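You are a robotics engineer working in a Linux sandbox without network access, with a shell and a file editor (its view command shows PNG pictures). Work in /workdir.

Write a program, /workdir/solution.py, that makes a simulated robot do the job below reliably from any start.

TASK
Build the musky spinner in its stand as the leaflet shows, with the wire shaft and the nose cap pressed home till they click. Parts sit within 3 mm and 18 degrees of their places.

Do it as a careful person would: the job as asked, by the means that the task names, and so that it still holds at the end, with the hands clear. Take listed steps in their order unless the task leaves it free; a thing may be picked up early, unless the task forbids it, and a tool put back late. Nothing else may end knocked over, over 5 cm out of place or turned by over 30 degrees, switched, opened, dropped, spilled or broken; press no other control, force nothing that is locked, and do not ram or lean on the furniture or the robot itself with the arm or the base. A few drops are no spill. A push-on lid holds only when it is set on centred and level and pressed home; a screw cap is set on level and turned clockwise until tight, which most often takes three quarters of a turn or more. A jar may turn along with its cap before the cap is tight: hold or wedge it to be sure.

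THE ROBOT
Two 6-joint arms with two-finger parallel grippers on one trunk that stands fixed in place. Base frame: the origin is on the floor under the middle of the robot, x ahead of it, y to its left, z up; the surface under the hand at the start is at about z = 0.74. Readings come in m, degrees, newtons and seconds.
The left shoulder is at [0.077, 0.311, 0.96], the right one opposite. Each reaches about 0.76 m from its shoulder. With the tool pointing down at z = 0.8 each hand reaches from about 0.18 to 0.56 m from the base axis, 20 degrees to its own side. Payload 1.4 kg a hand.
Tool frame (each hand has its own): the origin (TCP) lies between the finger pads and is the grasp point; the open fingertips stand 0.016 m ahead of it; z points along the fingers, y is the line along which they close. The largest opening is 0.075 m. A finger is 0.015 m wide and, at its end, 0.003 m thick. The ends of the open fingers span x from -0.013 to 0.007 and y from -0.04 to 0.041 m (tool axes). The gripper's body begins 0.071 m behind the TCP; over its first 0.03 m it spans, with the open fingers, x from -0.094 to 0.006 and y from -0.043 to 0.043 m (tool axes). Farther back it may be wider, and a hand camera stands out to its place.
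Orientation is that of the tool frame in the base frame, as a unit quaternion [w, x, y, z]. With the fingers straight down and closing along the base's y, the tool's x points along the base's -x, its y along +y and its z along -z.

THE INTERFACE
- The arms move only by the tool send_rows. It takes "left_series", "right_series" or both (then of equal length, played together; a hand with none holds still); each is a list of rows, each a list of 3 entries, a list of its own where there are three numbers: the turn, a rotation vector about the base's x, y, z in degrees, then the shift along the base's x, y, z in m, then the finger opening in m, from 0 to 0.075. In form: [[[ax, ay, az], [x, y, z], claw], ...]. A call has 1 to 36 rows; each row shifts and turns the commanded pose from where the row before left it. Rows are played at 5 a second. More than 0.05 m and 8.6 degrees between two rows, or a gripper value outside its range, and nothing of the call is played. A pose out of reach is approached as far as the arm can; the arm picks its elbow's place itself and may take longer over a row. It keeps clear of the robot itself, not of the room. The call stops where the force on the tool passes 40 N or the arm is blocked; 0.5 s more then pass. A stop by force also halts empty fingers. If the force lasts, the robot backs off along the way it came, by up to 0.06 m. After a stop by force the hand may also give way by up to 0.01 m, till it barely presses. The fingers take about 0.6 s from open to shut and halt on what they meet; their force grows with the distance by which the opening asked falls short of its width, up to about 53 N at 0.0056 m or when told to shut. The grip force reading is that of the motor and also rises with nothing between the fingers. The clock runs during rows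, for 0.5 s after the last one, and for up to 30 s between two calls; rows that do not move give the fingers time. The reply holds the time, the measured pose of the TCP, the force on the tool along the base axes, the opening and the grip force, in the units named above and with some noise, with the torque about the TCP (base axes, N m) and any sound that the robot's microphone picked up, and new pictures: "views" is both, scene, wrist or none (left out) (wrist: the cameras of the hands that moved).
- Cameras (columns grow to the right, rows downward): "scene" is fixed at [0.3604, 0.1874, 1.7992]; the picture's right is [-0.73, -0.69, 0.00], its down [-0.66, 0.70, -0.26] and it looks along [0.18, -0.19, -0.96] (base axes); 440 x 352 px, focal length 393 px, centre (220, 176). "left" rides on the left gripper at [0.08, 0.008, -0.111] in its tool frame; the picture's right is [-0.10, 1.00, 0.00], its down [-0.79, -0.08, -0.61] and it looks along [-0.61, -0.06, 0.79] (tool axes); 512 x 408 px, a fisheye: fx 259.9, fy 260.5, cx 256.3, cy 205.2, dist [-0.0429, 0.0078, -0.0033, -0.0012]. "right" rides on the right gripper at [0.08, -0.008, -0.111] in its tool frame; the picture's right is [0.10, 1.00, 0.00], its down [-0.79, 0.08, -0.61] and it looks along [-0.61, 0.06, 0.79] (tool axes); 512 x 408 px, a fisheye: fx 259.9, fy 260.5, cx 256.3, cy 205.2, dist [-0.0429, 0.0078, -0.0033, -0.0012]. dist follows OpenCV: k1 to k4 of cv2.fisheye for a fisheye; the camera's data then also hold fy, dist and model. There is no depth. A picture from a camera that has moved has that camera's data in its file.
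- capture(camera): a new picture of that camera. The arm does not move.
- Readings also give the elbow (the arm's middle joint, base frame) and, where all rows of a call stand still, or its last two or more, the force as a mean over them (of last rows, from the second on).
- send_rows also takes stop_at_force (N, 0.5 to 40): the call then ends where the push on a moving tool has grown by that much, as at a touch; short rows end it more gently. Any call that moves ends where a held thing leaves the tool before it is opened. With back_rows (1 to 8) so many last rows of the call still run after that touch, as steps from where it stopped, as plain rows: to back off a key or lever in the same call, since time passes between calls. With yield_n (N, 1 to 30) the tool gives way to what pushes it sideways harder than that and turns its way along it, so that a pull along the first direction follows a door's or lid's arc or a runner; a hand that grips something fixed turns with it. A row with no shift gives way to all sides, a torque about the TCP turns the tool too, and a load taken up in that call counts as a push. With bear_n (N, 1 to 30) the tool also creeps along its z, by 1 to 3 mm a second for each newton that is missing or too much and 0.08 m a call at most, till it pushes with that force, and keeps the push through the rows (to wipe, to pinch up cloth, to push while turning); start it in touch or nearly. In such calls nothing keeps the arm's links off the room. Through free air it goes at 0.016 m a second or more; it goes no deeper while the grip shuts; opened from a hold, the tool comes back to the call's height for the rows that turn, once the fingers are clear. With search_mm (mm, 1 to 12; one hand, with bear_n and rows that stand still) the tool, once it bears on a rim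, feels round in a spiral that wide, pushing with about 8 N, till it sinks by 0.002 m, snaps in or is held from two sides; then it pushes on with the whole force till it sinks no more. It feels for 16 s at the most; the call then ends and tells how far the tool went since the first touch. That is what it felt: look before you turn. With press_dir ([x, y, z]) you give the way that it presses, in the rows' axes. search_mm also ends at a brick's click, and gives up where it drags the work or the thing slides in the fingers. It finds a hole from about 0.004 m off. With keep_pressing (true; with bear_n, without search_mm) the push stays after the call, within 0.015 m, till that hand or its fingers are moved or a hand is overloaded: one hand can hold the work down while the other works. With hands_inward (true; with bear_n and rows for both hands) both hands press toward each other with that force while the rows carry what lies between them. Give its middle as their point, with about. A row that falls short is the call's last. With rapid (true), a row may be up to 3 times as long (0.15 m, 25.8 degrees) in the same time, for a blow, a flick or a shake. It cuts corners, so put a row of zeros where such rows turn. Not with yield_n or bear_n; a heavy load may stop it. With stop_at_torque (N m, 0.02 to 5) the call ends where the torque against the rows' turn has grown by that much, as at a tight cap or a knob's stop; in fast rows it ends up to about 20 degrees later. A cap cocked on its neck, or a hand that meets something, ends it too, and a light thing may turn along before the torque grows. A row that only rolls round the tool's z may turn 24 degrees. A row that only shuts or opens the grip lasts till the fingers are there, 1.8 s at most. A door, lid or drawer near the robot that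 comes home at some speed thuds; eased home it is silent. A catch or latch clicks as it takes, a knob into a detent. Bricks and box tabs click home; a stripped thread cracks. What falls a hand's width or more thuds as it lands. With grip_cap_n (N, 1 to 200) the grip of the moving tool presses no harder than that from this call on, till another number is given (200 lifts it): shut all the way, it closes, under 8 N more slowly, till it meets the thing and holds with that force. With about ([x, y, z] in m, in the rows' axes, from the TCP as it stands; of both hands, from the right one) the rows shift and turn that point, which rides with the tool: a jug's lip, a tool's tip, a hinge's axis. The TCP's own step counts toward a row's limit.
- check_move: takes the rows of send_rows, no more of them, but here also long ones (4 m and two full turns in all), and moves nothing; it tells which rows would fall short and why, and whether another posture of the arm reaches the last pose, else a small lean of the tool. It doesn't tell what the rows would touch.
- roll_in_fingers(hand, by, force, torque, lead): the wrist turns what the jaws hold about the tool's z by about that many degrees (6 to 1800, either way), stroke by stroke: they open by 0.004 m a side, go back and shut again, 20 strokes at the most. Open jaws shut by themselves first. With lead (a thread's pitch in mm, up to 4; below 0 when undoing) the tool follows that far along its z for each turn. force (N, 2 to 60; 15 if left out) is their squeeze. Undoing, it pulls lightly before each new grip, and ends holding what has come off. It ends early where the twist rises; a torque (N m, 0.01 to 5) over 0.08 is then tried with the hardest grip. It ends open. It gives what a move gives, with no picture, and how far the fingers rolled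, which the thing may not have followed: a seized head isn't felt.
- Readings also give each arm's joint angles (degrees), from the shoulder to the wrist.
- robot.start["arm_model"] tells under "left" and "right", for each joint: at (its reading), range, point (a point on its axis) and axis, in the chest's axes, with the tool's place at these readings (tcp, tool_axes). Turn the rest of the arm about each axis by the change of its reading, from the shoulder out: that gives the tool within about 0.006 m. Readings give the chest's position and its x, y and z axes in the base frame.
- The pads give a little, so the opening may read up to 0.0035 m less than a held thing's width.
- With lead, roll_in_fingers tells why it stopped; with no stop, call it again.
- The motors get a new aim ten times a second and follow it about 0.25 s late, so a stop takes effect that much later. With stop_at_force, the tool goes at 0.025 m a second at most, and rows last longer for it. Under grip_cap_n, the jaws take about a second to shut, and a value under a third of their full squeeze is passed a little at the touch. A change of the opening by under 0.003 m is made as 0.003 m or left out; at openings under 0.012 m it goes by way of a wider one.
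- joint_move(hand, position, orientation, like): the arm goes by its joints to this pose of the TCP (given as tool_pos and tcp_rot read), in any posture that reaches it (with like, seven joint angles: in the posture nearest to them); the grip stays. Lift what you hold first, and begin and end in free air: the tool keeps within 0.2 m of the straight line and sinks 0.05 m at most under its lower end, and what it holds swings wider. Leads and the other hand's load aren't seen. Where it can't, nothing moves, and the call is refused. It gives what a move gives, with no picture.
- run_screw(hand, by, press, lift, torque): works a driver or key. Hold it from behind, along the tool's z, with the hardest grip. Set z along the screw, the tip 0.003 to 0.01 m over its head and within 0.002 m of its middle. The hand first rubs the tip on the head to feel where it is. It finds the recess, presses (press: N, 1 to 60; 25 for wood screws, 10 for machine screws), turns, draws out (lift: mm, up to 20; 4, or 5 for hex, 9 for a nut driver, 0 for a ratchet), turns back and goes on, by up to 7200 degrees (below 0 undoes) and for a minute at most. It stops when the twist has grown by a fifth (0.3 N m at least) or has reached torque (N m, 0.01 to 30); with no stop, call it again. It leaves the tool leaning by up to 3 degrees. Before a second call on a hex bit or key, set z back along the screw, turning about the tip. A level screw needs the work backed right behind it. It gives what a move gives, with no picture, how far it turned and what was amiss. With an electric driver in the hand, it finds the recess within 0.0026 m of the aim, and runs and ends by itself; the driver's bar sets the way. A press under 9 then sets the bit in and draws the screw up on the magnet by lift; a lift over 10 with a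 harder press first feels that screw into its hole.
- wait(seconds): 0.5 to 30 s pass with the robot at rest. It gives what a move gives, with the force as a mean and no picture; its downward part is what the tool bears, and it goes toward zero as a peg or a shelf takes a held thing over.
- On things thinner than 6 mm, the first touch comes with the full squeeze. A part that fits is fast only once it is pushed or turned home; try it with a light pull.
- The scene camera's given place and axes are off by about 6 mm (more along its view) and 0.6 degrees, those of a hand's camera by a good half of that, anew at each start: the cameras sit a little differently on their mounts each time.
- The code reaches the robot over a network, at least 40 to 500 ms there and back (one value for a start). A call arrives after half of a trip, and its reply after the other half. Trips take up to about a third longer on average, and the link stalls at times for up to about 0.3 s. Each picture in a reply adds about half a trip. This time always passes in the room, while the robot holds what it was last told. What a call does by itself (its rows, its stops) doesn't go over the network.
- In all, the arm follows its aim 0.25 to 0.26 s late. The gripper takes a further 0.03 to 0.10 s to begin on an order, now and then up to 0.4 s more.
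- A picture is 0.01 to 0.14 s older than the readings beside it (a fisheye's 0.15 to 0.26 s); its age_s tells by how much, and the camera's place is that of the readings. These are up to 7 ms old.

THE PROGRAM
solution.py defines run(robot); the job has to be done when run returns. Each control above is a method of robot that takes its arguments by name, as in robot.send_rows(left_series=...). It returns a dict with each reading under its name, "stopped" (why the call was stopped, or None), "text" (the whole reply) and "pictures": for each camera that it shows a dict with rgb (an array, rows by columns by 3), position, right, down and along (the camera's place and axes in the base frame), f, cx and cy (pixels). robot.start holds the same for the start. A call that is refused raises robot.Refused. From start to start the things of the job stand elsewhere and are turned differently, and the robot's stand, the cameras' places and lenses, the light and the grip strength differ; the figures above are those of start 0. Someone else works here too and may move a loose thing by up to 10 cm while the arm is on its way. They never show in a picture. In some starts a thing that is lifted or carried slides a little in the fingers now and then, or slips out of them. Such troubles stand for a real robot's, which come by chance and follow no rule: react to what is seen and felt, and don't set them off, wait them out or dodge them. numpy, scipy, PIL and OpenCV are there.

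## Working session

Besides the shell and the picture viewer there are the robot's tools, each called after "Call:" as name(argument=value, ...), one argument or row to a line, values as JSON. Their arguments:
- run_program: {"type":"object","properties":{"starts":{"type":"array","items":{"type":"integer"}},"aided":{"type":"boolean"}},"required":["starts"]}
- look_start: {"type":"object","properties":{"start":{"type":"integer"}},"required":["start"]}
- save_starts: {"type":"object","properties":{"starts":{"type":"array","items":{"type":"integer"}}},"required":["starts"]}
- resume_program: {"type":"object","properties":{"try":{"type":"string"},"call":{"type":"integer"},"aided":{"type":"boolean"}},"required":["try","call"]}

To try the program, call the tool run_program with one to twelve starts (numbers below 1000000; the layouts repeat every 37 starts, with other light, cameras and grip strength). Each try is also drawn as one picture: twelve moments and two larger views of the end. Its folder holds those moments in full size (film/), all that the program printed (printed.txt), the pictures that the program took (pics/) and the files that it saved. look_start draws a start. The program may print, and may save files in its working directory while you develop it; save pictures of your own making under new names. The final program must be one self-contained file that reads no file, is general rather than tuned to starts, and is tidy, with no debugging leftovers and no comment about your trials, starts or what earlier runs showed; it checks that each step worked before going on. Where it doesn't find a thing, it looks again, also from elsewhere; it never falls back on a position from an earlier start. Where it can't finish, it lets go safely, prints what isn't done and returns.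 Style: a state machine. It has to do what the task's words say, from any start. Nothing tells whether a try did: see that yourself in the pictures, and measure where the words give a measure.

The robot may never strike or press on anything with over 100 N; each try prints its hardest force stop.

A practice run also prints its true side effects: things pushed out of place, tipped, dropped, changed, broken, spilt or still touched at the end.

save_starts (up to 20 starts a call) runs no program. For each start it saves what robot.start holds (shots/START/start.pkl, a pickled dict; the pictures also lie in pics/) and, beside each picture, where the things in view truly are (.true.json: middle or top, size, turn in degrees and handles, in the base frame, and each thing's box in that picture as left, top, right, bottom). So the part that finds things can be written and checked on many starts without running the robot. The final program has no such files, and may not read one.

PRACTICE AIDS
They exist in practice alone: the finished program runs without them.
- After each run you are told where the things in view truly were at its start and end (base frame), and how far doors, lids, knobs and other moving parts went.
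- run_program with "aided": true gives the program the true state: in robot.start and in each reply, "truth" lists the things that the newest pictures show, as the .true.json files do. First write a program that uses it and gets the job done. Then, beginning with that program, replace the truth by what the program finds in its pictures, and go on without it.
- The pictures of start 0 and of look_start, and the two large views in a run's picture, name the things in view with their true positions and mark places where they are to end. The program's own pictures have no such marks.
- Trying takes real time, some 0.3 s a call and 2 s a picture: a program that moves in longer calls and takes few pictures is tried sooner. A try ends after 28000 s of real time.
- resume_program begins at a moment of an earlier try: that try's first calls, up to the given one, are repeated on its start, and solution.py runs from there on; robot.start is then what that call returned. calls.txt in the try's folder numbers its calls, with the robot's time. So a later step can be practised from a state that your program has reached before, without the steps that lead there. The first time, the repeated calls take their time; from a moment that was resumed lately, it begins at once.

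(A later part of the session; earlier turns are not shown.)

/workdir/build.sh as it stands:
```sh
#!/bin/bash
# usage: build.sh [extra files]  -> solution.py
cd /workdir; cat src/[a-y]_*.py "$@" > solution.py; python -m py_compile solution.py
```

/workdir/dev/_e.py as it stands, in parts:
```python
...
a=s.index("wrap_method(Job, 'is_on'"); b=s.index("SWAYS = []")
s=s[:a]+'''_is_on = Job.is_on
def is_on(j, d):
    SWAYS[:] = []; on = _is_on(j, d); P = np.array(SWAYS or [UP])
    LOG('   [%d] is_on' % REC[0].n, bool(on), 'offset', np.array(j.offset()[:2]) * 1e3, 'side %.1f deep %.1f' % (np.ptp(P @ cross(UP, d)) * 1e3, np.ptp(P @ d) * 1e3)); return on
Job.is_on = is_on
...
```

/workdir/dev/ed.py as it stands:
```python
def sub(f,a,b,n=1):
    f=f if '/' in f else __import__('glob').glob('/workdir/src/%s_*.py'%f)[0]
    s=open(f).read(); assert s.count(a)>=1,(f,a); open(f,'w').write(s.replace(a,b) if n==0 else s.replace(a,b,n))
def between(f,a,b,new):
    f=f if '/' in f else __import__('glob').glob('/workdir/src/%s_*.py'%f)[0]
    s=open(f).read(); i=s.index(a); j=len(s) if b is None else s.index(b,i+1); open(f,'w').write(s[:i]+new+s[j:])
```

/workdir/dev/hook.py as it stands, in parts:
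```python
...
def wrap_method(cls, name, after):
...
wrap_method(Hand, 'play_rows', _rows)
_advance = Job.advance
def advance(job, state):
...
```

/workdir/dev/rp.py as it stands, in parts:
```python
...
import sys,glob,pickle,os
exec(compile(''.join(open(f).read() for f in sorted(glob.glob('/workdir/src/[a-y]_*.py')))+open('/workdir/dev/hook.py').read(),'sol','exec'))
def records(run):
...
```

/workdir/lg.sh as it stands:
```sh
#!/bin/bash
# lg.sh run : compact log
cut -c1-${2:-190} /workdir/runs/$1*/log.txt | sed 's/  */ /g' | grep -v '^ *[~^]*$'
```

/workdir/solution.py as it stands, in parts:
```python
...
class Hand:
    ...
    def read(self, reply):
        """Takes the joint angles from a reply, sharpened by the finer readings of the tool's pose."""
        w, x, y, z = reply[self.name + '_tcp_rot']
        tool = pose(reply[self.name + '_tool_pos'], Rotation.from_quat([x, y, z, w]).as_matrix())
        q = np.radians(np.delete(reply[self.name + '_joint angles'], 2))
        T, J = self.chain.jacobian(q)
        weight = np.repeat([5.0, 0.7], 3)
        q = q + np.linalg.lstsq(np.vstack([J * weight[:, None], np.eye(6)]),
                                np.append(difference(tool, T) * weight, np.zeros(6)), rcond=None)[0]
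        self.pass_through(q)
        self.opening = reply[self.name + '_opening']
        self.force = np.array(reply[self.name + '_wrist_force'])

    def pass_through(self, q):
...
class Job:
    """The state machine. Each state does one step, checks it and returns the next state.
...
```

View /workdir/runs/043_start112/film.png

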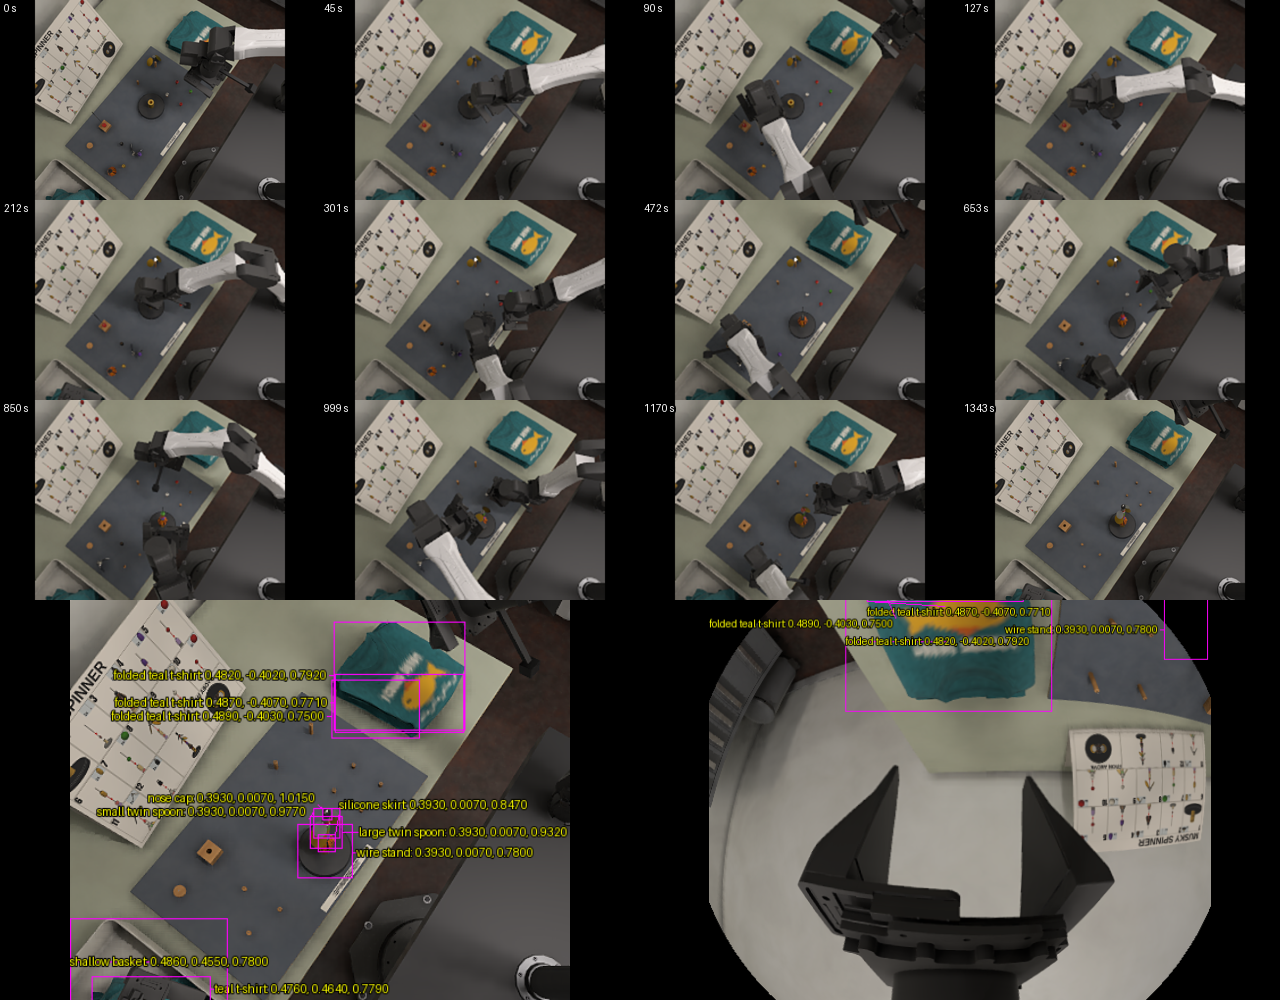

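```bash
cd /workdir && ./lg.sh 043_start93 170 | grep -v TEXT | awk '/\[3[6-9][0-9]\]|\[4[0-3][0-9]\]/' | head -50; echo; ./lg.sh 042_start75 150 | grep -B6 -A8 "TROUBLE" | grep -v "obs foot" | head -24
```

```text
 [360] search large twin spoon 0.88 2 [ 73.27 -143.04 15.76] tilt 108
 [360] measure large twin spoon 0.85(120)/0.92(110) [ 72.93 -126.95 10.44] tilt 108 [ 0.78 4.22 -3.51 -0.7 2.98 1.94]
[360] t=827 cpu=156 fetch large twin spoon left SHIFT lean 66 cost 3.9 q [ 29. 62. 62. 13. 70. -16.]
 [363] register 158 [0.15 0.26 0.6 ] part 0.69(137) [-0.18 0.01 -0.48]
 [363] register 158 [0.15 0.26 0.6 ] part 0.69(137) [-0.18 0.01 -0.48]
 [365] register 156 [-0.18 -0.17 -0.02] part 0.81(158) [-0.07 0.01 -0.38]
 [365] register 156 [-0.18 -0.17 -0.02] part 0.81(158) [-0.07 0.01 -0.38]
 [370] held 0.43(134) [-4.71 -0.09 -7.16 -1.01 18.88 0.32] opening 2.2
[370] t=866 cpu=158 set_down large twin spoon 
[376] t=881 cpu=159 arrange large twin spoon 
[376] t=881 cpu=159 choose large twin spoon 
 [380] search large twin spoon 0.81 2 [-2.22 33.99 15.33] tilt 110
 [380] measure large twin spoon 0.88(146)/0.73(143) [ 3.75 48.77 9.6 ] tilt 110 [ 0.46 0.03 -0.34 -1.06 0.34 -0.92]
[380] t=893 cpu=162 fetch large twin spoon left lean 82 cost 2.9 q [ 3. 66. 56. 66. 61. 73.]
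 [383] register 59 [ 0.9 0.29 -0.82] part 0.80(145) [-0.33 -0.24 0.08]
 [383] register 59 [ 0.93 0.41 -0.83] part 0.80(145) [-0.32 -0.19 0.08]
 [387] register 58 [0.17 0.4 0.34] part 0.84(162) [-0.34 -0.16 0.02]
 [387] register 58 [0.19 0.5 0.33] part 0.84(162) [-0.33 -0.13 0.02]
 [391] TROUBLE something is in the way of the left hand
[391] t=920 cpu=163 recover large twin spoon 
[391] t=920 cpu=163 find large twin spoon 
[391] t=920 cpu=163 arrange large twin spoon 
[391] t=920 cpu=163 choose large twin spoon 
 [395] measure large twin spoon 0.87(145)/0.74(143) [ 3.55 49.13 10.16] tilt 111 [-0.19 0.38 -0.77 -1.19 0.65 0.07]
[395] t=936 cpu=165 fetch large twin spoon left lean 82 cost 4.9 q [ 3. 65. 57. 66. 61. 74.]
 [398] register 55 [ 0.8 0.36 -0.7 ] part 0.80(143) [-0.17 -0.61 0.1 ]
 [398] register 54 [ 0.7 0.59 -0.71] part 0.80(143) [-0.22 -0.49 0.09]
 [402] register 60 [0.1 0.19 0.15] part 0.78(162) [-0.44 -0.53 0.09]
 [402] register 59 [0.12 0.29 0.15] part 0.79(162) [-0.44 -0.48 0.09]
 [406] TROUBLE something is in the way of the left hand
[406] t=962 cpu=166 recover large twin spoon 
[406] t=962 cpu=166 reorient large twin spoon 
[414] t=982 cpu=175 find large twin spoon 
[414] t=982 cpu=175 arrange large twin spoon 
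[414] t=982 cpu=175 choose large twin spoon 
 [418] measure large twin spoon 0.87(145)/0.71(143) [ 3.72 49.06 9.88] tilt 110 [ 0.1 -0.2 -1.05 -0.05 0.08 -0.01]
[418] t=999 cpu=184 fetch large twin spoon left SHIFT lean 112 cost 2.5 q [20. 38. 95. 33. 91. 59.]
 [421] register 144 [0.97 1.5 0.25] part 0.80(108) [-0.37 0.1 -0.6 ]
 [421] register 146 [1.11 1.87 0.42] part 0.80(109) [-0.31 0.15 -0.62]
 [430] held 0.70(75) [-0.12 -0.21 -0.08 0.98 -0.15 -1.17] opening 2.0
[430] t=1033 cpu=185 set_down large twin spoon 
[436] t=1044 cpu=185 arrange large twin spoon 
[436] t=1044 cpu=185 choose large twin spoon 

 [495] TEXT every row is in reach
 [497] register 112 [ 0.14 0.96 -0.91] part 0.81(156) [ 0.2 -0.31 -0.07]
 [497] register 113 [ 0.02 1.05 -0.84] part 0.81(156) [ 0.13 -0.28 -0.05]
 [501] register 125 [-0.06 -0.27 -0.29] part 0.83(184) [ 0.19 -0.35 -0.21]
 [501] register 125 [-0.06 -0.27 -0.29] part 0.83(184) [ 0.19 -0.35 -0.21]
 [508] TEXT stopped in row 6 (right hand): the held thing left the tool; the commanded pose is now the measured one
 [509] TROUBLE stopped in row 6 (right hand): the held thing left the tool; the commanded pose is now the measured one
[509] t=1118 cpu=127 recover large twin spoon 
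[513] t=1125 cpu=127 find large twin spoon 
 [514] TEXT every row is in reach
 [516] TEXT every row is in reach
 [517] search large twin spoon 0.81 2 [ 30.85 -198.23 16. ] tilt 109
[517] t=1141 cpu=130 arrange large twin spoon 
[517] t=1141 cpu=130 choose large twin spoon 
 [518] TEXT every row is in reach
```

```bash
cd /workdir && ./lg.sh 043_start79 170 | grep -v TEXT | awk '/\[59[0-9]\]|\[6[0-3][0-9]\]/' | head -40
```

```text
 [590] STIR 0.0018000000000000002 [-112.17 -49.89 271.18]
[591] t=1321 cpu=273 align nose cap 
 [593] obs foot [ -0.02 -0.17 271.65] tilt 0.2 part 0.75(16)/0.92(13) [ 0.01 -0.01 0.01] col 0.77(276)/0.85(191) [-0.2 -0.4 -0.22] w 194 111deg
 [595] obs foot [ 1.56 -1.41 275.67] tilt 0.2 part 0.75(16)/0.46(13) [ 0.04 -0.03 -0.03] col 0.74(264)/0.86(192) [ 0.17 -0.08 0.08] 
 [597] obs foot [ 1.38 -1.21 271.28] tilt 0.1 part 0.75(16)/1.00(13) [-0.01 -0. 0.01] col 0.76(274)/0.85(192) [ 0.14 0.25 -0.08] 
[597] t=1327 cpu=276 thread nose cap 
 [599] STIR 0.0018000000000000002 [-107.48 -50.98 267.68]
 [606] is_on False offset [ 3.72 254.37] side 4.5 deep 3.5
[607] t=1349 cpu=276 align nose cap 
 [609] obs foot [ 1.63 -1.39 273.67] tilt 0.1 part 0.75(16)/0.93(14) [ 0.07 -0.05 -0. ] col 0.77(268)/0.86(192) [-0.13 -0.28 0.21] w 194 110deg
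 [611] obs foot [ -1.33 0.19 275.2 ] tilt 0.2 part 0.75(16)/1.00(13) [-0.12 0.1 0.01] col 0.78(268)/0.86(191) [ 0.38 0.77 -0.09] 
 [613] obs foot [ -1.55 2.23 270.36] tilt 0.2 part 0.75(16)/1.00(13) [ 0.07 -0.06 -0.02] col 0.78(284)/0.87(191) [ 0.03 -0.33 -0.02] 
 [615] obs foot [ -0.79 1.76 267.68] tilt 0.2 part 0.75(16)/0.92(13) [ 0.03 -0.01 -0.02] col 0.76(290)/0.87(191) [-0.11 0.03 -0.05] 
[615] t=1357 cpu=278 thread nose cap 
 [623] is_on True offset [ 1.52 255.18] side 2.4 deep 3.5
[623] t=1371 cpu=278 lower nose cap 
[624] t=1372 cpu=278 press nose cap 
 [626] press [-113.72 -47.95 264.38] F [-0.8 -0.2 0.7] lag [ 0.12 0.01 0.15 0.35 0.3 -0.05] op 12.9
 [628] press [-113.3 -47.4 264.97] F [ 2.6 -2.6 0.2] lag [ 0.26 0.06 0.11 0.41 0.44 -0.02] op 12.9
 [630] press [-113.41 -47.11 263.4 ] F [ 1.7 -1.5 1.7] lag [ 0.22 -0.25 0.3 0.05 0.33 -0.05] op 12.9
[630] t=1380 cpu=278 release nose cap 
[632] t=1384 cpu=278 check nose cap 
 [634] check 0.93(29)/1.00(31) [-0.9 0.38 1.92 0.06 -0.18 0. ] yaw -0
[634] t=1384 cpu=279 choose nose cap 
[634] t=1384 cpu=279 inspect nose cap 
[639] t=1395 cpu=280 finish nose cap 
```

```bash
cd /workdir && ./build.sh && diff <(cat src/[a-y]_*.py) solution.py && wc solution.py && awk 'length>120' solution.py | wc -l && grep -n -i -E "truth|aided|trial|debug|start [0-9]|run [0-9]|open\(|pickle|os\.|TODO|layout" solution.py; grep -n "print(" solution.py; python3 - <<'EOF'
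import ast,re,collections
src=open('/workdir/solution.py').read(); t=ast.parse(src)
words=collections.Counter(re.findall(r'[A-Za-z_]\w*',src))
defs=[n.name for n in ast.walk(t) if isinstance(n,(ast.FunctionDef,ast.ClassDef))]
names=[x.id for n in t.body if isinstance(n,ast.Assign) for tt in n.targets for x in ast.walk(tt) if isinstance(x,ast.Name)]
imps=[(a.asname or a.name).split('.')[0] for n in t.body if isinstance(n,(ast.Import,ast.ImportFrom)) for a in n.names]
print('unused:',[w for w in defs+names+imps if words[w]<2 and not w.startswith('__')])
st=collections.Counter(n.attr for n in ast.walk(t) if isinstance(n,ast.Attribute) and isinstance(n.ctx,ast.Store)); ld={n.attr for n in ast.walk(t) if isinstance(n,ast.Attribute) and isinstance(n.ctx,ast.Load)}
print('attrs never read:',[a for a in st if a not in ld])
EOF
sed -n 1,60p src/a_geom.py; sed -n 100,186p src/b_shapes.py
```

```text
  2452  15374 121751 solution.py
0
702:    # Errors between readings and truth: joint zeros, place of the shoulder, tool, sag, gear play.
746:    # -- from readings to truth and back
2003:            print(f'{state.__name__}: {trouble}')
2312:            print(f'The {design.name} is let go early: {trouble}')
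2399:            print('Not done; still to be built in:', ', '.join(design.name for design in undone))
2401:            print('Built, but not seen in place at the end:', ', '.join(design.name for design in self.faults))
2403:            print('The spinner is built.')
unused: []
attrs never read: ['force']
"""Builds a musky spinner on its stand with two arms and their hand cameras."""
import collections
import contextlib
import copy
import functools
import heapq
import itertools
import math
import operator
import re

import cv2
import numpy as np
from scipy.spatial import ConvexHull, cKDTree
from scipy.spatial.distance import cdist
from scipy.spatial.transform import Rotation

cv2.setNumThreads(1)
MM = 1e-3
DEG = math.pi / 180
UP = np.array([0.0, 0.0, 1.0])
first = operator.itemgetter(0)


# ---------------------------------------------------------------- geometry

def unit(v):
    v = np.asarray(v, float)
    return v / (np.linalg.norm(v, axis=-1, keepdims=True) + 1e-12)


def cross(a, b):
    a, b = np.asarray(a, float), np.asarray(b, float)
    return a[..., [1, 2, 0]] * b[..., [2, 0, 1]] - a[..., [2, 0, 1]] * b[..., [1, 2, 0]]


def rot(v):
    """Rotation matrix of a rotation vector."""
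    return cv2.Rodrigues(np.array(v, float))[0]


def rotvec(R):
    """Rotation vector of a rotation matrix."""
    v = 0.5 * np.array([R[2, 1] - R[1, 2], R[0, 2] - R[2, 0], R[1, 0] - R[0, 1]])
    s, c = math.sqrt(v @ v), 0.5 * (R[0, 0] + R[1, 1] + R[2, 2] - 1)
    if c < -0.9:
        return Rotation.from_matrix(R).as_rotvec()
    return v * (math.atan2(s, c) / s) if s > 1e-9 else v


def pose(p=(0, 0, 0), R=None):
    T = np.eye(4)
    T[:3, 3] = p
    if R is not None:
        T[:3, :3] = R
    return T


def inverse(T):
    return pose(-T[:3, :3].T @ T[:3, 3], T[:3, :3].T)
    for side in (1, -1):
        along = np.array([side * math.sin(flare), 0, -math.cos(flare)])
        normal = np.array([side * math.cos(flare), 0, math.sin(flare)])
        rim = np.cos(a) * along * length / 2 + np.sin(a) * [0, width / 2, 0]
        middle = np.array([side * 8.1, 0, 2.2]) + along * length / 2
        pieces.append(Piece(np.vstack([middle + rim, middle + .7 * rim + .8 * normal,
                                       middle + .7 * rim - .8 * normal]), colour))
    return pieces


def peg(place, radius, height):
    """A wooden peg with a pin on top."""
    return [turned([(radius, .6), (radius, height)], 'wood', place),
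            turned([(1, height), (1, height + 6.5)], None, place, sides=4)]


class Design:
    """What is known of a part before it is seen. Its origin is at its foot, z along its bore.

    pinch: the height at which it is gripped, and its width there. seat: its place in the kit, if it has one.
    rests: its tilts at rest, in degrees. leans: the angles between the fingers and its bore that suit it best."""

    def __init__(self, name, pieces, height, pinch, seat=None, rests=(0, 90), leans=(42, 50, 34, 58), weight=0.0):
        self.name, self.pieces, self.rests, self.weight = name, pieces, rests, weight
        self.height, self.pinch_height, self.width = height * MM, pinch[0] * MM, pinch[1] * MM
        self.seat = None if seat is None else np.array(seat) * MM
        self.leans = leans + tuple(a for a in (66, 74, 82, 90, 25, 100, 12, 110, 0) if a not in leans)
        self.bladed, self.tiny = 'spoon' in name, 'bead' in name
        self.colour = pieces[self.bladed].colour
        self.mark = np.vstack([piece.points for piece in pieces if piece.colour == self.colour])
        self.points = np.vstack([piece.points for piece in pieces])
        self.small = np.ptp(self.points, axis=0).max() < 30 * MM
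        self.contrast = 0.68 if self.colour == 'silver' else 1.0


WIRE_LENGTH = 201 * MM
STAND = Design('stand', [turned([(11.8, 16), (11.8, 61.3), (11.1, 62)], 'brass'),
                         turned([(54.4, 0), (54.4, 15), (53.4, 16)], 'black', sides=48)], 62, (50, 24),
               rests=(0,), leans=(30, 20, 40, 48), weight=8.5)
SHAFT = Design('wire shaft', [turned([(7.6, 0), (7.6, 10.5), (6.6, 11.5)], 'red'),
                              turned([(3.4, -12), (3.4, 0)], 'steel'), turned([(3.4, -18.5), (3.4, -12)], None),
                              Piece([(0, 0, z) for z in np.linspace(14, WIRE_LENGTH / MM, 48)], 'steel', 'wire')],
               11.5, (9.8, 16), (90, 125, 24.5), rests=(88,), leans=(58, 62, 55))
SKIRT = Design('skirt', [turned([(14.5, 0), (16.6, 3), (15.4, 15), (12, 27), (7.6, 38)], 'orange'),
                         turned([(7, 38), (7, 47.3), (6.3, 48)], 'black')],
               48, (45.5, 14), rests=(0, 100), leans=(57, 50, 42, 34))
BULLET = Design('bullet weight', [turned([(7.2, 0), (7.8, 1), (7.8, 9), (7.3, 14), (6.2, 18), (4.3, 22)], 'purple')],
                22, (10.5, 16), (-90, 130, 14), leans=(57, 50, 42, 34))
BODY = Design('brass body', [turned([(4.1, 0), (5.6, 4), (6.7, 9), (7, 18), (6.6, 22), (4.9, 26)], 'brass')],
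              26, (15, 14), (-70, 200, 14))
FIRST_RED = Design('first red bead', bead('red'), 12, (6.5, 14), (-100, -130, 14), leans=(50, 42, 34))
SECOND_RED = Design('second red bead', bead('red'), 12, (6.5, 14), (-30, -200, 14))
GREEN = Design('green bead', bead('green'), 12, (6.5, 14), (-100, -200, 14))
WHITE = Design('white bead', bead('white'), 12, (6.5, 14), (-30, -130, 14))
LARGE_SPOON = Design('large twin spoon', twin_spoon(46.3, 32.4, 'brass'), 16, (12, 12), rests=(0, 110))
SMALL_SPOON = Design('small twin spoon', twin_spoon(34.1, 24.6, 'silver'), 16, (12, 12), rests=(104, 0))
NOSE = Design('nose cap', [turned([(6, 0), (6.7, .7), (6.9, 13.3), (4.2, 18.2)], 'black'),
                           turned([(3, 18.2), (4.5, 22), (2, 26)], None, sides=8)], 26, (10.5, 14), (-10, 140, 14))
PRESSED = (SHAFT, NOSE)
LEAFLET = [SHAFT, SKIRT, BULLET, FIRST_RED, BODY, GREEN, LARGE_SPOON, WHITE, SECOND_RED, SMALL_SPOON, NOSE]

# The kit's board gives the frame of the work: its top's middle is the origin, x leads away from the robot.
BOARD = np.array([170, 280]) * MM
TABLE = -9 * MM
RIM = np.array([(-169.8, -279.7, -.9), (169.2, -279.7, -.9), (169.2, 279.8, -.9), (-169.8, 279.8, -.9)]) * MM
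PEGS = sum((peg(d.seat[:2] / MM, 4.3, 14) for d in LEAFLET[2:] if d.seat is not None),
           peg((100, -100), 4.3, 34.5) + peg((90, -210), 4.3, 44) + peg((90, 220), 12, 7.5)
           + [box((73, 107), (108, 142), (0, 24.5), 'wood')])
LABEL = np.array([(-165.4, -80.3, .2), (-150.7, -80.3, .2), (-150.7, 80.3, .2), (-165.4, 80.3, .2)]) * MM
FIELD = np.array([(-185, -292, -9), (225, -292, -9), (225, 292, -9), (-185, 292, -9)]) * MM
# Room left for what stands beside and behind the board.
KEEP_OUT = [box((-200, 200), (297, 700), (-20, 75), None), box((-200, 200), (325, 700), (-20, 130), None),
            box((-160, 160), (-700, -298), (-20, 56), None), box((240, 600), (-400, 400), (-20, 300), None)]


def ground(X):
    """The height of the board or the table under points."""
    return np.where((np.abs(np.asarray(X)[..., :2]) < BOARD).all(-1), 0.0, TABLE)


def board_edges(eye):
    """The edges of the board's label, and those of the board that show against the table from there."""
    def sides(corners):
        return list(zip(corners, np.roll(corners, -1, 0)))

    rim = [(a, b) for a, b in sides(RIM) if (eye - a) @ cross(b - a, UP) < 0]
    return [Piece(np.linspace(a, b, 22)[1:-1] / MM, 'board', 'edge') for a, b in rim + sides(LABEL)]
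```

```bash
cd /workdir && cat src/e_bench.py
```

```text
# ---------------------------------------------------------------- what is where

# Places to look at, mirrored for the right hand, and from how many sides.
ON_BOARD = ((-0.09, 0.19, 1), (0.09, 0.22, 2), (0.11, 0.03, 2), (-0.07, 0.03, 1))
OFF_BOARD = ((-0.2, 0.08, 2), (-0.17, 0.26, 1), (0.0, 0.3, 2), (0.19, 0.25, 2), (0.2, 0.08, 2))
PARKED = np.radians([-12, -5, 100, 50, 90, 0])
# The tilt of a spoon that lies on the face of one blade.
ON_FACE = 118


def coloured(view, colour):
    """Which pixels have that colour; None for the greys, which only their outlines tell from the ground."""
    r, g, b = cv2.split(view.image + 6)
    tests = {'red': lambda: (r > 2 * g) & (r > 1.8 * b) & (g < 1.45 * b) & (r > 40),
             'green': lambda: (g > 1.3 * r) & (g > 1.5 * b) & (g > 35),
             'purple': lambda: (b > 1.5 * g) & (r > 1.15 * g) & (b > 35),
             'orange': lambda: (r > 1.55 * g) & (g > 1.45 * b) & (r > 40),
             'brass': lambda: (r > 1.05 * g) & (r < 1.55 * g) & (g > 1.7 * b) & (r > 40)}
    return tests[colour]() if colour in tests else None


def colour_spots(view):
    """Directions, in the camera's frame, of the red, green and purple spots of a picture."""
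    spots = {}
    for colour in ('red', 'green', 'purple'):
        _, _, stats, centres = cv2.connectedComponentsWithStats(coloured(view, colour).astype(np.uint8))
        spots[colour] = np.vstack([view.directions(centres[1:][stats[1:, 4] >= 8]), [0, 0, -1]])
    return spots


def spot_misses(view, camera):
    """For each coloured part of the kit: how far the nearest spot of its colour is from where it should show."""
    misses = []
    for design in (GREEN, FIRST_RED, SECOND_RED, BULLET, SHAFT):
        away = view.spots[design.pieces[0].colour] - unit(apply(inverse(camera), design.seat + UP * design.height / 2))
        misses.append(away[np.argmin((away * away).sum(1))])
    return np.array(misses)


def tilted(yaw, tilt, spin):
    """A part's turn, from angles in degrees: spun about its bore, tilted, and then turned about the vertical."""
    return yawed(yaw * DEG) @ rot([tilt * DEG, 0, 0]) @ yawed(spin * DEG)


def resting(design, place, R):
    """The pose of a part that rests, turned like that, with the middle of its coloured portion over a place."""
    middle = R @ design.mark.mean(0) * [1, 1, 0]
    return pose(np.append(place[:2], float(ground(place)) - (design.points @ R[2]).min()) - middle, R)


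def ways_to_rest(design, R):
    """How a part that is turned like R may be laid on level ground, each way with a cost.

    That is the nearest of its rests; a spoon that lies on its face had better be rolled onto its edges."""
    def aligned(L):
        M = R @ L.T
        return yawed(math.atan2(M[1, 0] - M[0, 1], M[0, 0] + M[1, 1])) @ L

    def nearest(rests):
        turns = [aligned(tilted(0, tilt, spin)) for tilt, spin in rests]
        return max(turns, key=lambda L: np.sum(L * R))

    level = nearest(itertools.product(design.rests, range(0, 360, 180 if design.bladed else 5)))
    face = nearest([(ON_FACE, 90), (ON_FACE, 270)])
    if design.bladed and np.sum(face * R) > np.sum(level * R):
        return [(0, nearest([(max(design.rests), spin)])) for spin in (0, 180)] + [(2, face)]
    return [(0, level)]


def settled(design, T):
    """The pose of a lying spoon, made exact if it is nearly that in which it rests on level ground."""
    level = ways_to_rest(design, T[:3, :3])[0][1]
    if np.linalg.norm(rotvec(level @ T[:3, :3].T)) < 8 * DEG and not np.ptp(ground(apply(T, design.points))):
        return resting(design, middle_of(design, T), level)
    return T


def spoon_poses(design, views, place, count=6):
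    """Different poses of a spoon round a place, lying in any way, that lay the rims of its blades on edges.

    Many poses are drawn at random; in each round the best are kept and improved by ever smaller changes."""
    random, maps, centre = np.random.default_rng(0), [EdgeMap(v, place) for v in views], design.mark.mean(0)
    rims = np.vstack([blade.points[:32:2] for blade in design.pieces[1:]]) - centre
    hull = np.vstack([rims, design.pieces[0].points[::8] - centre])
    R = Rotation.from_quat(random.normal(size=(30000, 4))).as_matrix()[:, None]
    p = place + random.normal(size=(30000, 1, 3)) * 0.011
    for keep, width, step in ((900, 5, 3), (500, 4, 2.5), (300, 3, 2), (200, 3, 1.5), (120, 2, 1.2), (80, 2, 0.8),
                              (50, 1, 0.6), (50, 1, 0.4)):
        X = p[:, :, None] + hull @ R.swapaxes(2, 3)
        sunk = (ground(X) - X[..., 2]).max(2)
        lift = (sunk if p.shape[1] == 1 else np.maximum(0, sunk - 1.5 * MM))[..., None] * UP
        p, loops = p + lift, (X + lift[:, :, None])[:, :, :len(rims)].reshape(*sunk.shape, 2, -1, 3)
        for edges in maps:
            edges.widen(width)
        blades = sum(edges.score(loops) for edges in maps)
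        score = blades.sum(2) + blades.min(2)
        rows = np.argsort(-score.max(1))[:keep]
        R, p = R[rows, score.argmax(1)[rows]], p[rows, score.argmax(1)[rows]]
        change = random.normal(size=(keep, 9000 // keep, 6)) * step * np.repeat([0.7 * MM, 2.5 * DEG], 3)
        change[:, 0] = 0
        turns = Rotation.from_rotvec(change[..., 3:].reshape(-1, 3)).as_matrix().reshape(keep, -1, 3, 3)
        R, p = turns @ R[:, None], p[:, None] + change[..., :3]
    poses = []
    for turn, middle in zip(R[:, 0], p[:, 0]):
        T = pose(middle - turn @ centre, turn)
        if all(np.linalg.norm(T[:3, 3] - P[:3, 3]) > 5 * MM or abs(T[:3, 0] @ P[:3, 0]) < 0.97 for P in poses):
            poses.append(T)
    return poses[:count]


def middle_of(design, T):
    return apply(T, design.mark.mean(0))


def merit(design, body):
    """How far a fit is to be believed: its match, less a little for an unsteady pose or a place by the leaflet."""
    R = body.T[:3, :3]
    steady = min(abs(angle_between(R[:, 2], UP) / DEG - tilt) for tilt in design.rests + (ON_FACE,)) < 12
    return match(body) - 0.08 * (not steady) - 0.2 * (middle_of(design, body.T)[0] > 0.21)


def skin_of(pieces, T):
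    return apply(T, np.vstack([piece.skin for piece in pieces]))


class Bench:
    """The two hands and all that they know of the things on the table."""

    def __init__(self, robot):
        self.robot = robot
        self.hands = [Hand(robot, 'left'), Hand(robot, 'right')]
        self.things = {d: Body(d.pieces, pose(d.seat)) for d in LEAFLET if d.seat is not None}
        self.pegs = Body(PEGS, pose())
        self.missing = dict.fromkeys([STAND, SKIRT, LARGE_SPOON, SMALL_SPOON])
        self.views, self.doubts = [], collections.Counter()

    def other(self, hand):
        return self.hands[hand is self.hands[0]]

    def place(self, design, T):
        """Notes where a thing is; the stand stays upright and keeps what is built on it."""
        if design is STAND:
            T = pose([*T[:2, 3], float(ground(T[:3, 3]))])
        elif design.bladed and T[2, 2] < 0.7:
            T = settled(design, T)
        self.things[design] = Body(self.things[design].pieces if design in self.things else design.pieces, T)
        self.missing.pop(design, None)

    def lose(self, design, near):
        """Notes that a thing has to be looked for, and where to begin."""
        self.missing[design] = np.array([near[0], near[1], 0.01])
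        if design is not STAND:
            self.things.pop(design, None)

    def recognises(self, design, body, share):
        """Whether about that share of a fitted outline lies on edges. Less is asked after each time that it did not."""
        enough = match(body) > share * design.contrast * 0.88 ** self.doubts[design]
        self.doubts[design] += not enough
        return enough

    def scenery(self, *without):
        """The known things as bodies that stay where they are in a fit; only those on their pegs count in it."""
        return [self.pegs] + [Body(b.pieces, b.T, weight=self.seated(d)) for d, b in self.things.items()
                              if d not in without]

    def seated(self, design):
        return design.seat is not None and np.linalg.norm(self.things[design].p - design.seat) < 2 * MM

    def obstacles(self, *without):
        return np.vstack([skin_of(b.pieces, b.T) for b in self.scenery(*without)])

    def room(self, hand, opening=None, without=(), alone=False, careful=False, cargo=True, extra=()):
        """careful: keep above all loose things, as some of them have not been found yet."""
        points, other = np.vstack([self.obstacles(*without), *extra]), None if alone else self.other(hand)
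        if other:
            points = np.vstack([points, other.cloud()])
            if other.held:
                points = np.vstack([points, skin_of(other.held.pieces, other.T @ other.held.T)])
        load = skin_of(hand.held.pieces, hand.held.T) if hand.held and cargo else None
        return Room(hand, points, hand.opening if opening is None else opening, load, 0.065 if careful else -1.0, other)

    def travel(self, hand, goal, opening=None, speed=0.035, **options):
        """Takes a hand to joint angles by a clear way, parking the other one if that is in the way.

        The fingers narrow to the opening before the way, or widen to it after."""
        hand.drift, pause = pose(), []
        if opening is not None and opening < hand.claw:
            hand.claw, pause = opening, [hand.q]
        for attempt in range(3):
            room = self.room(hand, hand.claw or hand.opening, careful=bool(self.missing))
            way = room.route(goal, thorough=attempt > 0) if room.of_arm(goal) > 2 * MM else None
            if way and (attempt or hand.allowed(way)):
                with contextlib.suppress(NoWay):
                    return hand.follow(pause + way, speed, opening=opening, **options)
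                pause = []
            if not self.park(self.other(hand)) and self.park(hand):
                self.park(self.other(hand))
        raise NoWay(f'no clear way for the {hand.name} hand')

    def park(self, hand):
        """Takes a hand up to its own side, and tells whether there was a way."""
        hand.drift = pose()
        if np.abs(hand.q - PARKED).max() < 5 * DEG:
            return True
        way = self.room(hand).route(PARKED, thorough=True)
        if way and hand.allowed(way):
            hand.follow(way, 0.035)
            return True
        return False

    # -- finding the board and the errors of the arms

    def first_look(self):
        """Pictures from poses that are high and near enough to be safe before anything is known."""
        self.views = []

        def go(hand, x, y, z, heading, pitch, roll, **options):
            s = hand.side
            q = hand.chain.solve(pose([x, 0.05 + s * y, z], tool_axes(s * heading * DEG, pitch * DEG, s * roll * DEG)))
            return hand.follow([q], 0.04, hold=2, **options)

        for hand in self.hands:
            for pitch in (65, 78, 50):
                go(hand, 0.37, 0.3 - 0.05 * hand.side, 1.05, 0, pitch, 0)
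                if hand.find_mount():
                    break
            else:
                raise Trouble(f'the {hand.name} camera does not show the fingers clearly')
        for hand in self.hands:
            for spot in ((.34, .26, .93, -40, 28, 18), (.29, .2, 1.0, -15, 3, 0), (.37, .07, .93, -12, 22, -22),
                         (.28, .03, .95, -40, 10, 0), (.35, .16, .99, 15, 12, 22), (.36, .22, .92, -5, 15, -20)):
                self.views.append(hand.view(go(hand, *spot, picture=True)))
            go(hand, 0.27, 0.38, 1.02, 0, 20, 0)

    def find_board(self):
        """Places the board, and with it both arms, by the kit's coloured parts."""
        for view in self.views:
            view.spots = colour_spots(view)

        def support(shift):
            misses = np.vstack([spot_misses(v, shifted(v.T, -shift)) for v in self.views])
            return np.exp(-0.5 * (misses ** 2).sum(1) / 0.07 ** 2).sum()

        origin = max(grid(0.24, 0.03) + [0.48, 0.05, 0.749], key=support)
        for hand in self.hands:
            hand.frame, hand.errors = pose(-origin), Hand.USUAL.copy()
            views = [v for v in self.views if v.hand is hand]

            def misses(errors):
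                return np.vstack([spot_misses(v, hand.tool_at(v.q, v.play, errors) @ hand.mount) for v in views])

            for width in (0.09, 0.05, 0.025, 0.012):
                weight = 3 / width / (1 + (misses(hand.errors) ** 2).sum(1, keepdims=True) / width ** 2)
                hand.calibrate(lambda errors: (misses(errors) * weight).ravel(), 2)
            if (np.linalg.norm(misses(hand.errors), axis=1) < 0.015).sum() < 2 * len(views):
                raise Trouble('the kit is not in sight')

    def landmarks(self, eye, *without):
        return self.scenery(*without) + [Body(board_edges(eye), pose(), weight=0.3)]

    def register(self, view, shift=0.7 * MM, turn=0.15 * DEG, reaches=(3, 2, 1.5), loose=(), without=(), aside=0.0):
        """Corrects a view's pose by the known things in it; loose bodies are fitted along with it.

        aside: so far round its pose the view is first tried."""
        hand = view.hand
        view.tool = hand.tool_at(view.q, view.play)
        view.T = view.tool @ hand.mount
        view.own[0].T = view.tool
        known = self.landmarks(view.p, *without)
        fans = [grid(aside, 0.6 * MM) @ view.T[:3, :3].T] if aside else []
        if hand.shortfall(view.q) > 2 * MM:
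            joints = hand.bones(view.q)[0]
            fans.insert(0, np.outer(np.arange(-2 * MM, 1.3 * hand.shortfall(view.q), MM), unit(joints[2] - joints[0])))
        for offsets in fans:
            score = sweep([view], [b for b in known if b.weight] + list(loose), offsets)
            view.T = shifted(view.T, -offsets[np.argmax(score * (1 - 4 * np.linalg.norm(offsets, axis=1)))])
            view.own[0].T = view.T @ inverse(hand.mount)
        view.loosen([shift] * 3 + [turn] * 3)
        fit([view], known + list(loose), reaches)
        view.own[0].T = view.T @ inverse(hand.mount)
        view.matched = sum(b.seen[0, 1] for b in known[:-1])
        view.covariance = view.basis @ np.linalg.inv(view.information) @ view.basis.T
        view.loosen([0] * 6)
        return view

    def refine_arms(self, reaches):
        """Fits the arms' errors to the outlines of the kit in all pictures so far."""
        for hand in self.hands:
            views = [self.register(v, 4 * MM, 1 * DEG, reaches) for v in self.views if v.hand is hand]
            views = [v for v in views if v.matched > 40]
            if len(views) < 4:
                raise Trouble('the kit does not show clearly')
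            floor = np.diag([0.4 * MM] * 3 + [0.07 * DEG] * 3) ** 2
            roots = [np.linalg.cholesky(np.linalg.inv(4 * v.covariance + floor)).T for v in views]
            hand.calibrate(lambda errors: np.concatenate([
                root @ difference(hand.tool_at(v.q, v.play, errors) @ hand.mount, v.T)
                for v, root in zip(views, roots)]))
        for view in self.views:
            self.register(view)

    # -- looking

    def vantages(self, point, hands, seen_from=(), distances=(0.2, 0.26, 0.34), elevations=(50, 35, 65), dip=20,
                 without=()):
        """Hands and their joint angles for a clear view of a point, from a side not yet used; the best first.

        dip: how far under the camera's axis the point is to show."""
        options = []
        for hand, turn, (i, distance), (j, elevation) in itertools.product(
                hands, range(-90, 91, 15), enumerate(distances), enumerate(elevations)):
            heading = hand.bearing(point) + turn * DEG
            sight = yawed(heading) @ [math.cos(elevation * DEG), 0, -math.sin(elevation * DEG)]
            apart = [angle_between(sight, s) / DEG for s in seen_from]
            sameness = max([0] + [max(60 - a, 2 * (a - 75)) for a in apart])
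            options.append((abs(turn) / 60 + 0.6 * i + 0.3 * j + sameness / 12 + 4 * hand.span(point), len(options),
                            hand, heading, sight, distance, elevation))
        rooms = {hand: self.room(hand, WIDE, alone=True, careful=bool(self.missing)) for hand in hands}
        solids = self.obstacles(*without) - point
        for _, _, hand, heading, sight, distance, elevation in sorted(options):
            along = -solids @ sight
            if ((along > 0.02) & (np.linalg.norm(solids + along[:, None] * sight, axis=1) < 0.008)).sum() > 3:
                continue
            R = tool_axes(heading, (53 + dip - elevation) * DEG)
            q = hand.solve(pose(point - distance * sight - R @ hand.mount[:3, 3], R))
            if q is not None and q[2] > 32 * DEG and rooms[hand].of_arm(q) > 0.015:
                yield hand, q

    def look_at(self, point, count=2, hands=None, **options):
        """Registered views of a point from different sides."""
        views, hands = [], hands or [hand for hand in self.hands if not hand.held]
        for _ in range(count):
            vantages = self.vantages(point, hands, [unit(point - v.p) for v in views], **options)
            for hand, q in itertools.islice(vantages, 0, 9, 3):
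                with contextlib.suppress(NoWay):
                    view = hand.view(self.travel(hand, q, WIDE, picture=True))
                    views.append(self.register(view, without=options.get('without', ())))
                    break
        return views

    def scan(self, spots):
        """Views of these places of both halves of the table, so many of each."""
        views = []
        for side, (x, y, count) in itertools.product(self.hands, spots):
            views += self.look_at(np.array([x, y * side.side, 0.01]), count, None if side.held else [side],
                                  distances=(0.24, 0.3, 0.38))
        return views

    def board_in(self, views):
        """The board's pose in these views, and by how much it matches better there than where it was."""
        edges = [piece for eye in ((1, 1, 0), (-1, -1, 0)) for piece in board_edges(np.array(eye))[:2]]
        pieces = PEGS + edges + board_edges(np.zeros(3))[4:]
        others, offsets, guesses = [Body(b.pieces, b.T, weight=0) for b in self.scenery()[1:]], grid(0.04, 0.002), []
        for yaw in np.radians(np.arange(-6, 6.5, 0.75)):
            score = sweep(views, [Body(pieces, pose(R=yawed(yaw)))], offsets, others)
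            guesses.append((score.max(), pose(offsets[score.argmax()], yawed(yaw))))
        boards = [Body(pieces, T, [3 * MM, 3 * MM, 0, 0, 0, 1 * DEG]) for T in (pose(), max(guesses, key=first)[1])]
        for board in boards:
            fit(views, [board] + others, (4, 3))
            fit([copy.copy(v).loosen([0.7 * MM] * 3 + [0.15 * DEG] * 3) for v in views], [board] + others, (3, 2, 1.5))
        return boards[1].T, match(boards[1]) - match(boards[0])

    def follow_board(self):
        """Looks whether the board has been pushed; if so, the frame of the work goes along with it."""
        views = self.scan([(0.07, 0.19, 1), (-0.06, 0.16, 1)])
        for view in views:
            view.T = view.tool @ view.hand.mount
            view.own[0].T = view.tool
        T, gain = self.board_in(views)
        if gain > 0.1:
            self.views = []
            for hand in self.hands:
                hand.frame = inverse(T) @ hand.frame

    # -- finding a part

    def evidence(self, design, view):
        """Per pixel: how much it looks like the part, and whether it shows anything but known things."""
        like = coloured(view, design.colour)
        free = np.ones(view.image.shape[:2], np.uint8)
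        for body in self.scenery(design) + view.own:
            for piece in body.pieces:
                o = Outline(view, body, piece, 5.0)
                if len(o.X):
                    corners = np.round(o.polygon).astype(np.int32)
                    cv2.polylines(free, [corners], False, 0, 8)
                    if piece.kind == 'solid':
                        cv2.fillPoly(free, [corners], 0)
        if like is None:
            smooth = cv2.GaussianBlur(view.image, (0, 0), 0.6)
            slope = np.linalg.norm(np.dstack([cv2.Sobel(smooth, -1, i, 1 - i, scale=0.25) for i in (0, 1)]), axis=2)
            like = np.clip(slope / (view.grain + 0.035 * smooth.mean(2)) - 0.8, 0, 1)
            for corners in (RIM, RIM + UP * TABLE):
                cv2.polylines(free, [view.trace(corners)], True, 0, 6)
            cv2.polylines(free, [view.trace(LABEL)], True, 0, 6)
            cv2.fillPoly(free, [view.trace(LABEL)], 0)
            free *= cv2.fillPoly(np.zeros_like(free), [view.trace(FIELD)], 1)
        return np.dstack([like * free, free]).astype(np.float32)

    def likely_places(self, design, views, count):
        """Places where the views agree that there is something like the part."""
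        step = 3 * MM
        X = np.stack(np.meshgrid(np.arange(-0.18, 0.23, step), np.arange(-0.3, 0.295, step), [0.0], indexing='ij'),
                     -1)[:, :, 0]
        size = np.ptp(design.mark, axis=0)
        heights = [0.03, 0.05] if design is STAND else np.array([0.3, 0.7]) * size.min()
        total = np.zeros(X.shape[:2] + (len(heights), 2))
        for view in views:
            image = self.evidence(design, view)
            for k, height in enumerate(heights):
                X[..., 2] = ground(X) + height
                uv = view.project(X)
                nearness = np.minimum(1, 0.25 / np.linalg.norm(X - view.p, axis=2)) ** 2
                total[:, :, k] += view.sample(uv, image) * (view.inside(uv, 8) * nearness)[..., None]
        score = ((total[..., 0] / (total[..., 1] + 0.1 * len(views) + 1e-6)) ** 2).sum(2)
        score = cv2.GaussianBlur(score, (0, 0), size.max() / 5 / step)
        places = []
        for _ in range(count):
            places.append(X.reshape(-1, 3)[score.argmax()].copy())
            score[np.linalg.norm((X - places[-1])[..., :2], axis=2) < 0.03] = -1
        return places

    def loosened(self, design, T, shift=3 * MM, turn=6 * DEG):
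        """A body for a part at about T, free in the ways in which it can differ from that."""
        pieces = self.things[design].pieces if design in self.things else design.pieces
        if not design.bladed and T[2, 2] > 0.99:
            return Body(pieces, T, [shift, shift, shift / 4, turn / 6, turn / 6, 0])
        return Body(pieces, T, [shift] * 3 + [turn, turn, turn * design.bladed], T[:3, :3])

    def best_views(self, views, point, count):
        """The views that show a point best, from different sides."""
        def worth(view):
            ray = unit(apply(inverse(view.T), [point]))
            hidden = any(np.isfinite(o.meets(ray)[0]) for o in view.own_outlines())
            return (view.inside(view.project(point), 12) and not hidden) / np.linalg.norm(point - view.p)

        worths, chosen = {v: worth(v) for v in views}, []
        while len(chosen) < count and worths and max(worths.values()) > 0:
            chosen.append(max(worths, key=worths.get))
            for v in worths:
                worths[v] *= min(1, angle_between(point - v.p, point - chosen[-1].p) / (40 * DEG))
            del worths[chosen[-1]]
        return chosen

    def guesses(self, design, views, place, others):
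        """Poses of a part round a place that are worth fitting."""
        if design.bladed:
            return spoon_poses(design, views, place)
        offsets, guesses = grid(0.024, 0.002), []
        if design.seat is not None and np.linalg.norm((design.seat - place)[:2]) < 0.025:
            guesses.append((1.0, pose(design.seat)))
        for tilt in design.rests:
            for yaw in range(0, 360, 3 if design is SHAFT else 12) if tilt else [0]:
                T = resting(design, place, tilted(yaw, tilt, 0))
                score = sweep(views[:3], [Body(design.pieces, T)], offsets, others)
                guesses.append((score.max(), shifted(T, offsets[score.argmax()])))
        return [T for _, T in sorted(guesses, key=first)[-3:]]

    def identify(self, design, views, place):
        """The part's best fit round a place, with its merit."""
        views, best = self.best_views(views, place, 4), (0.0, None)
        others = [Body([p for p in b.pieces if np.linalg.norm(apply(b.T, p.points.mean(0)) - place) < 0.15],
                       b.T, weight=0) for b in self.scenery(design)]
        for T in self.guesses(design, views, place, others) if views else []:
            body = self.loosened(design, T, 4 * MM, 8 * DEG)
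            fit(views, [body] + others, (4, 3))
            fit([copy.copy(v).loosen([0.5 * MM] * 3 + [0.1 * DEG] * 3) for v in views], [body] + others, (3, 2, 1.5))
            best = max(best, (merit(design, body), body), key=first)
        return best

    def search(self, design, views, places=None):
        """The part's best fit round one of the places, or anywhere on or beside the board, with its merit."""
        best = (0.0, None)
        for place in places or self.likely_places(design, views, 5):
            best = max(best, self.identify(design, views, place), key=first)
            if best[0] > 0.65:
                return best
        if best[1]:
            best = max(best, self.identify(design, views, middle_of(design, best[1].T)), key=first)
        return best

    def locate(self, design):
        """Looks for a missing thing: round its last place, then all over the board, then beside it."""
        if self.missing[design] is not None:
            self.views += self.look_at(self.missing[design], distances=(0.3, 0.26, 0.36), without=[design])
        for spots, needed in (((), 0.48), (ON_BOARD, 0.48), (OFF_BOARD, 0.38)):
            self.views += self.scan(spots)
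            quality, body = self.search(design, self.views)
            if 0.25 < quality < 0.7:
                self.views += self.look_at(middle_of(design, body.T), without=[design])
                quality, body = self.search(design, self.views)
            if quality > needed:
                return self.place(design, body.T)
        self.views = []
        raise Trouble(f'the {design.name} is nowhere to be seen')

    def measure(self, design):
        """Places a loose thing exactly, by two close views."""
        T = self.things[design].T
        views = self.look_at(middle_of(design, T), distances=(0.17, 0.21, 0.26, 0.34), without=[design])
        body = self.loosened(design, T, 2 * MM, 5 * DEG)
        others = [Body(b.pieces, b.T, weight=0) for b in self.scenery(design)]
        fit(views, [body] + others, (5, 3))
        fit([copy.copy(v).loosen([0.4 * MM] * 3 + [0.08 * DEG] * 3) for v in views], [body] + others, (3, 2, 1.5))
        if match(body) < 0.65:
            body = max((match(body), body), self.search(design, views, [middle_of(design, T)]), key=first)[1]
        if not self.recognises(design, body, 0.54):
            self.lose(design, T[:3, 3])
            raise Trouble(f'the {design.name} is not where it was')
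        self.place(design, body.T)
```

```bash
cd /workdir/dev && cat > _e.py <<'EOF'
from ed import *
sub('d',"        self.force = np.array(reply[self.name + '_wrist_force'])\n","")
s=open('/workdir/dev/hook.py').read()
s=s.replace("_advance = Job.advance","wrap_method(Hand, 'read', lambda h, r: setattr(h, 'force', np.array(r[h.name + '_wrist_force'])))\n_advance = Job.advance",1)
open('/workdir/dev/hook.py','w').write(s)
EOF
python3 _e.py && cd .. && grep -n "\.force" src/*.py; ./build.sh && python3 -c "import solution; print('imports ok', solution.run)" && md5sum solution.py && rm -rf dev/src_044 && cp -r src dev/src_044
```

```text
imports ok <function run at 0x7f92374b6520>
1617b81e235643a3a06b39755f4a4e26  solution.py
```

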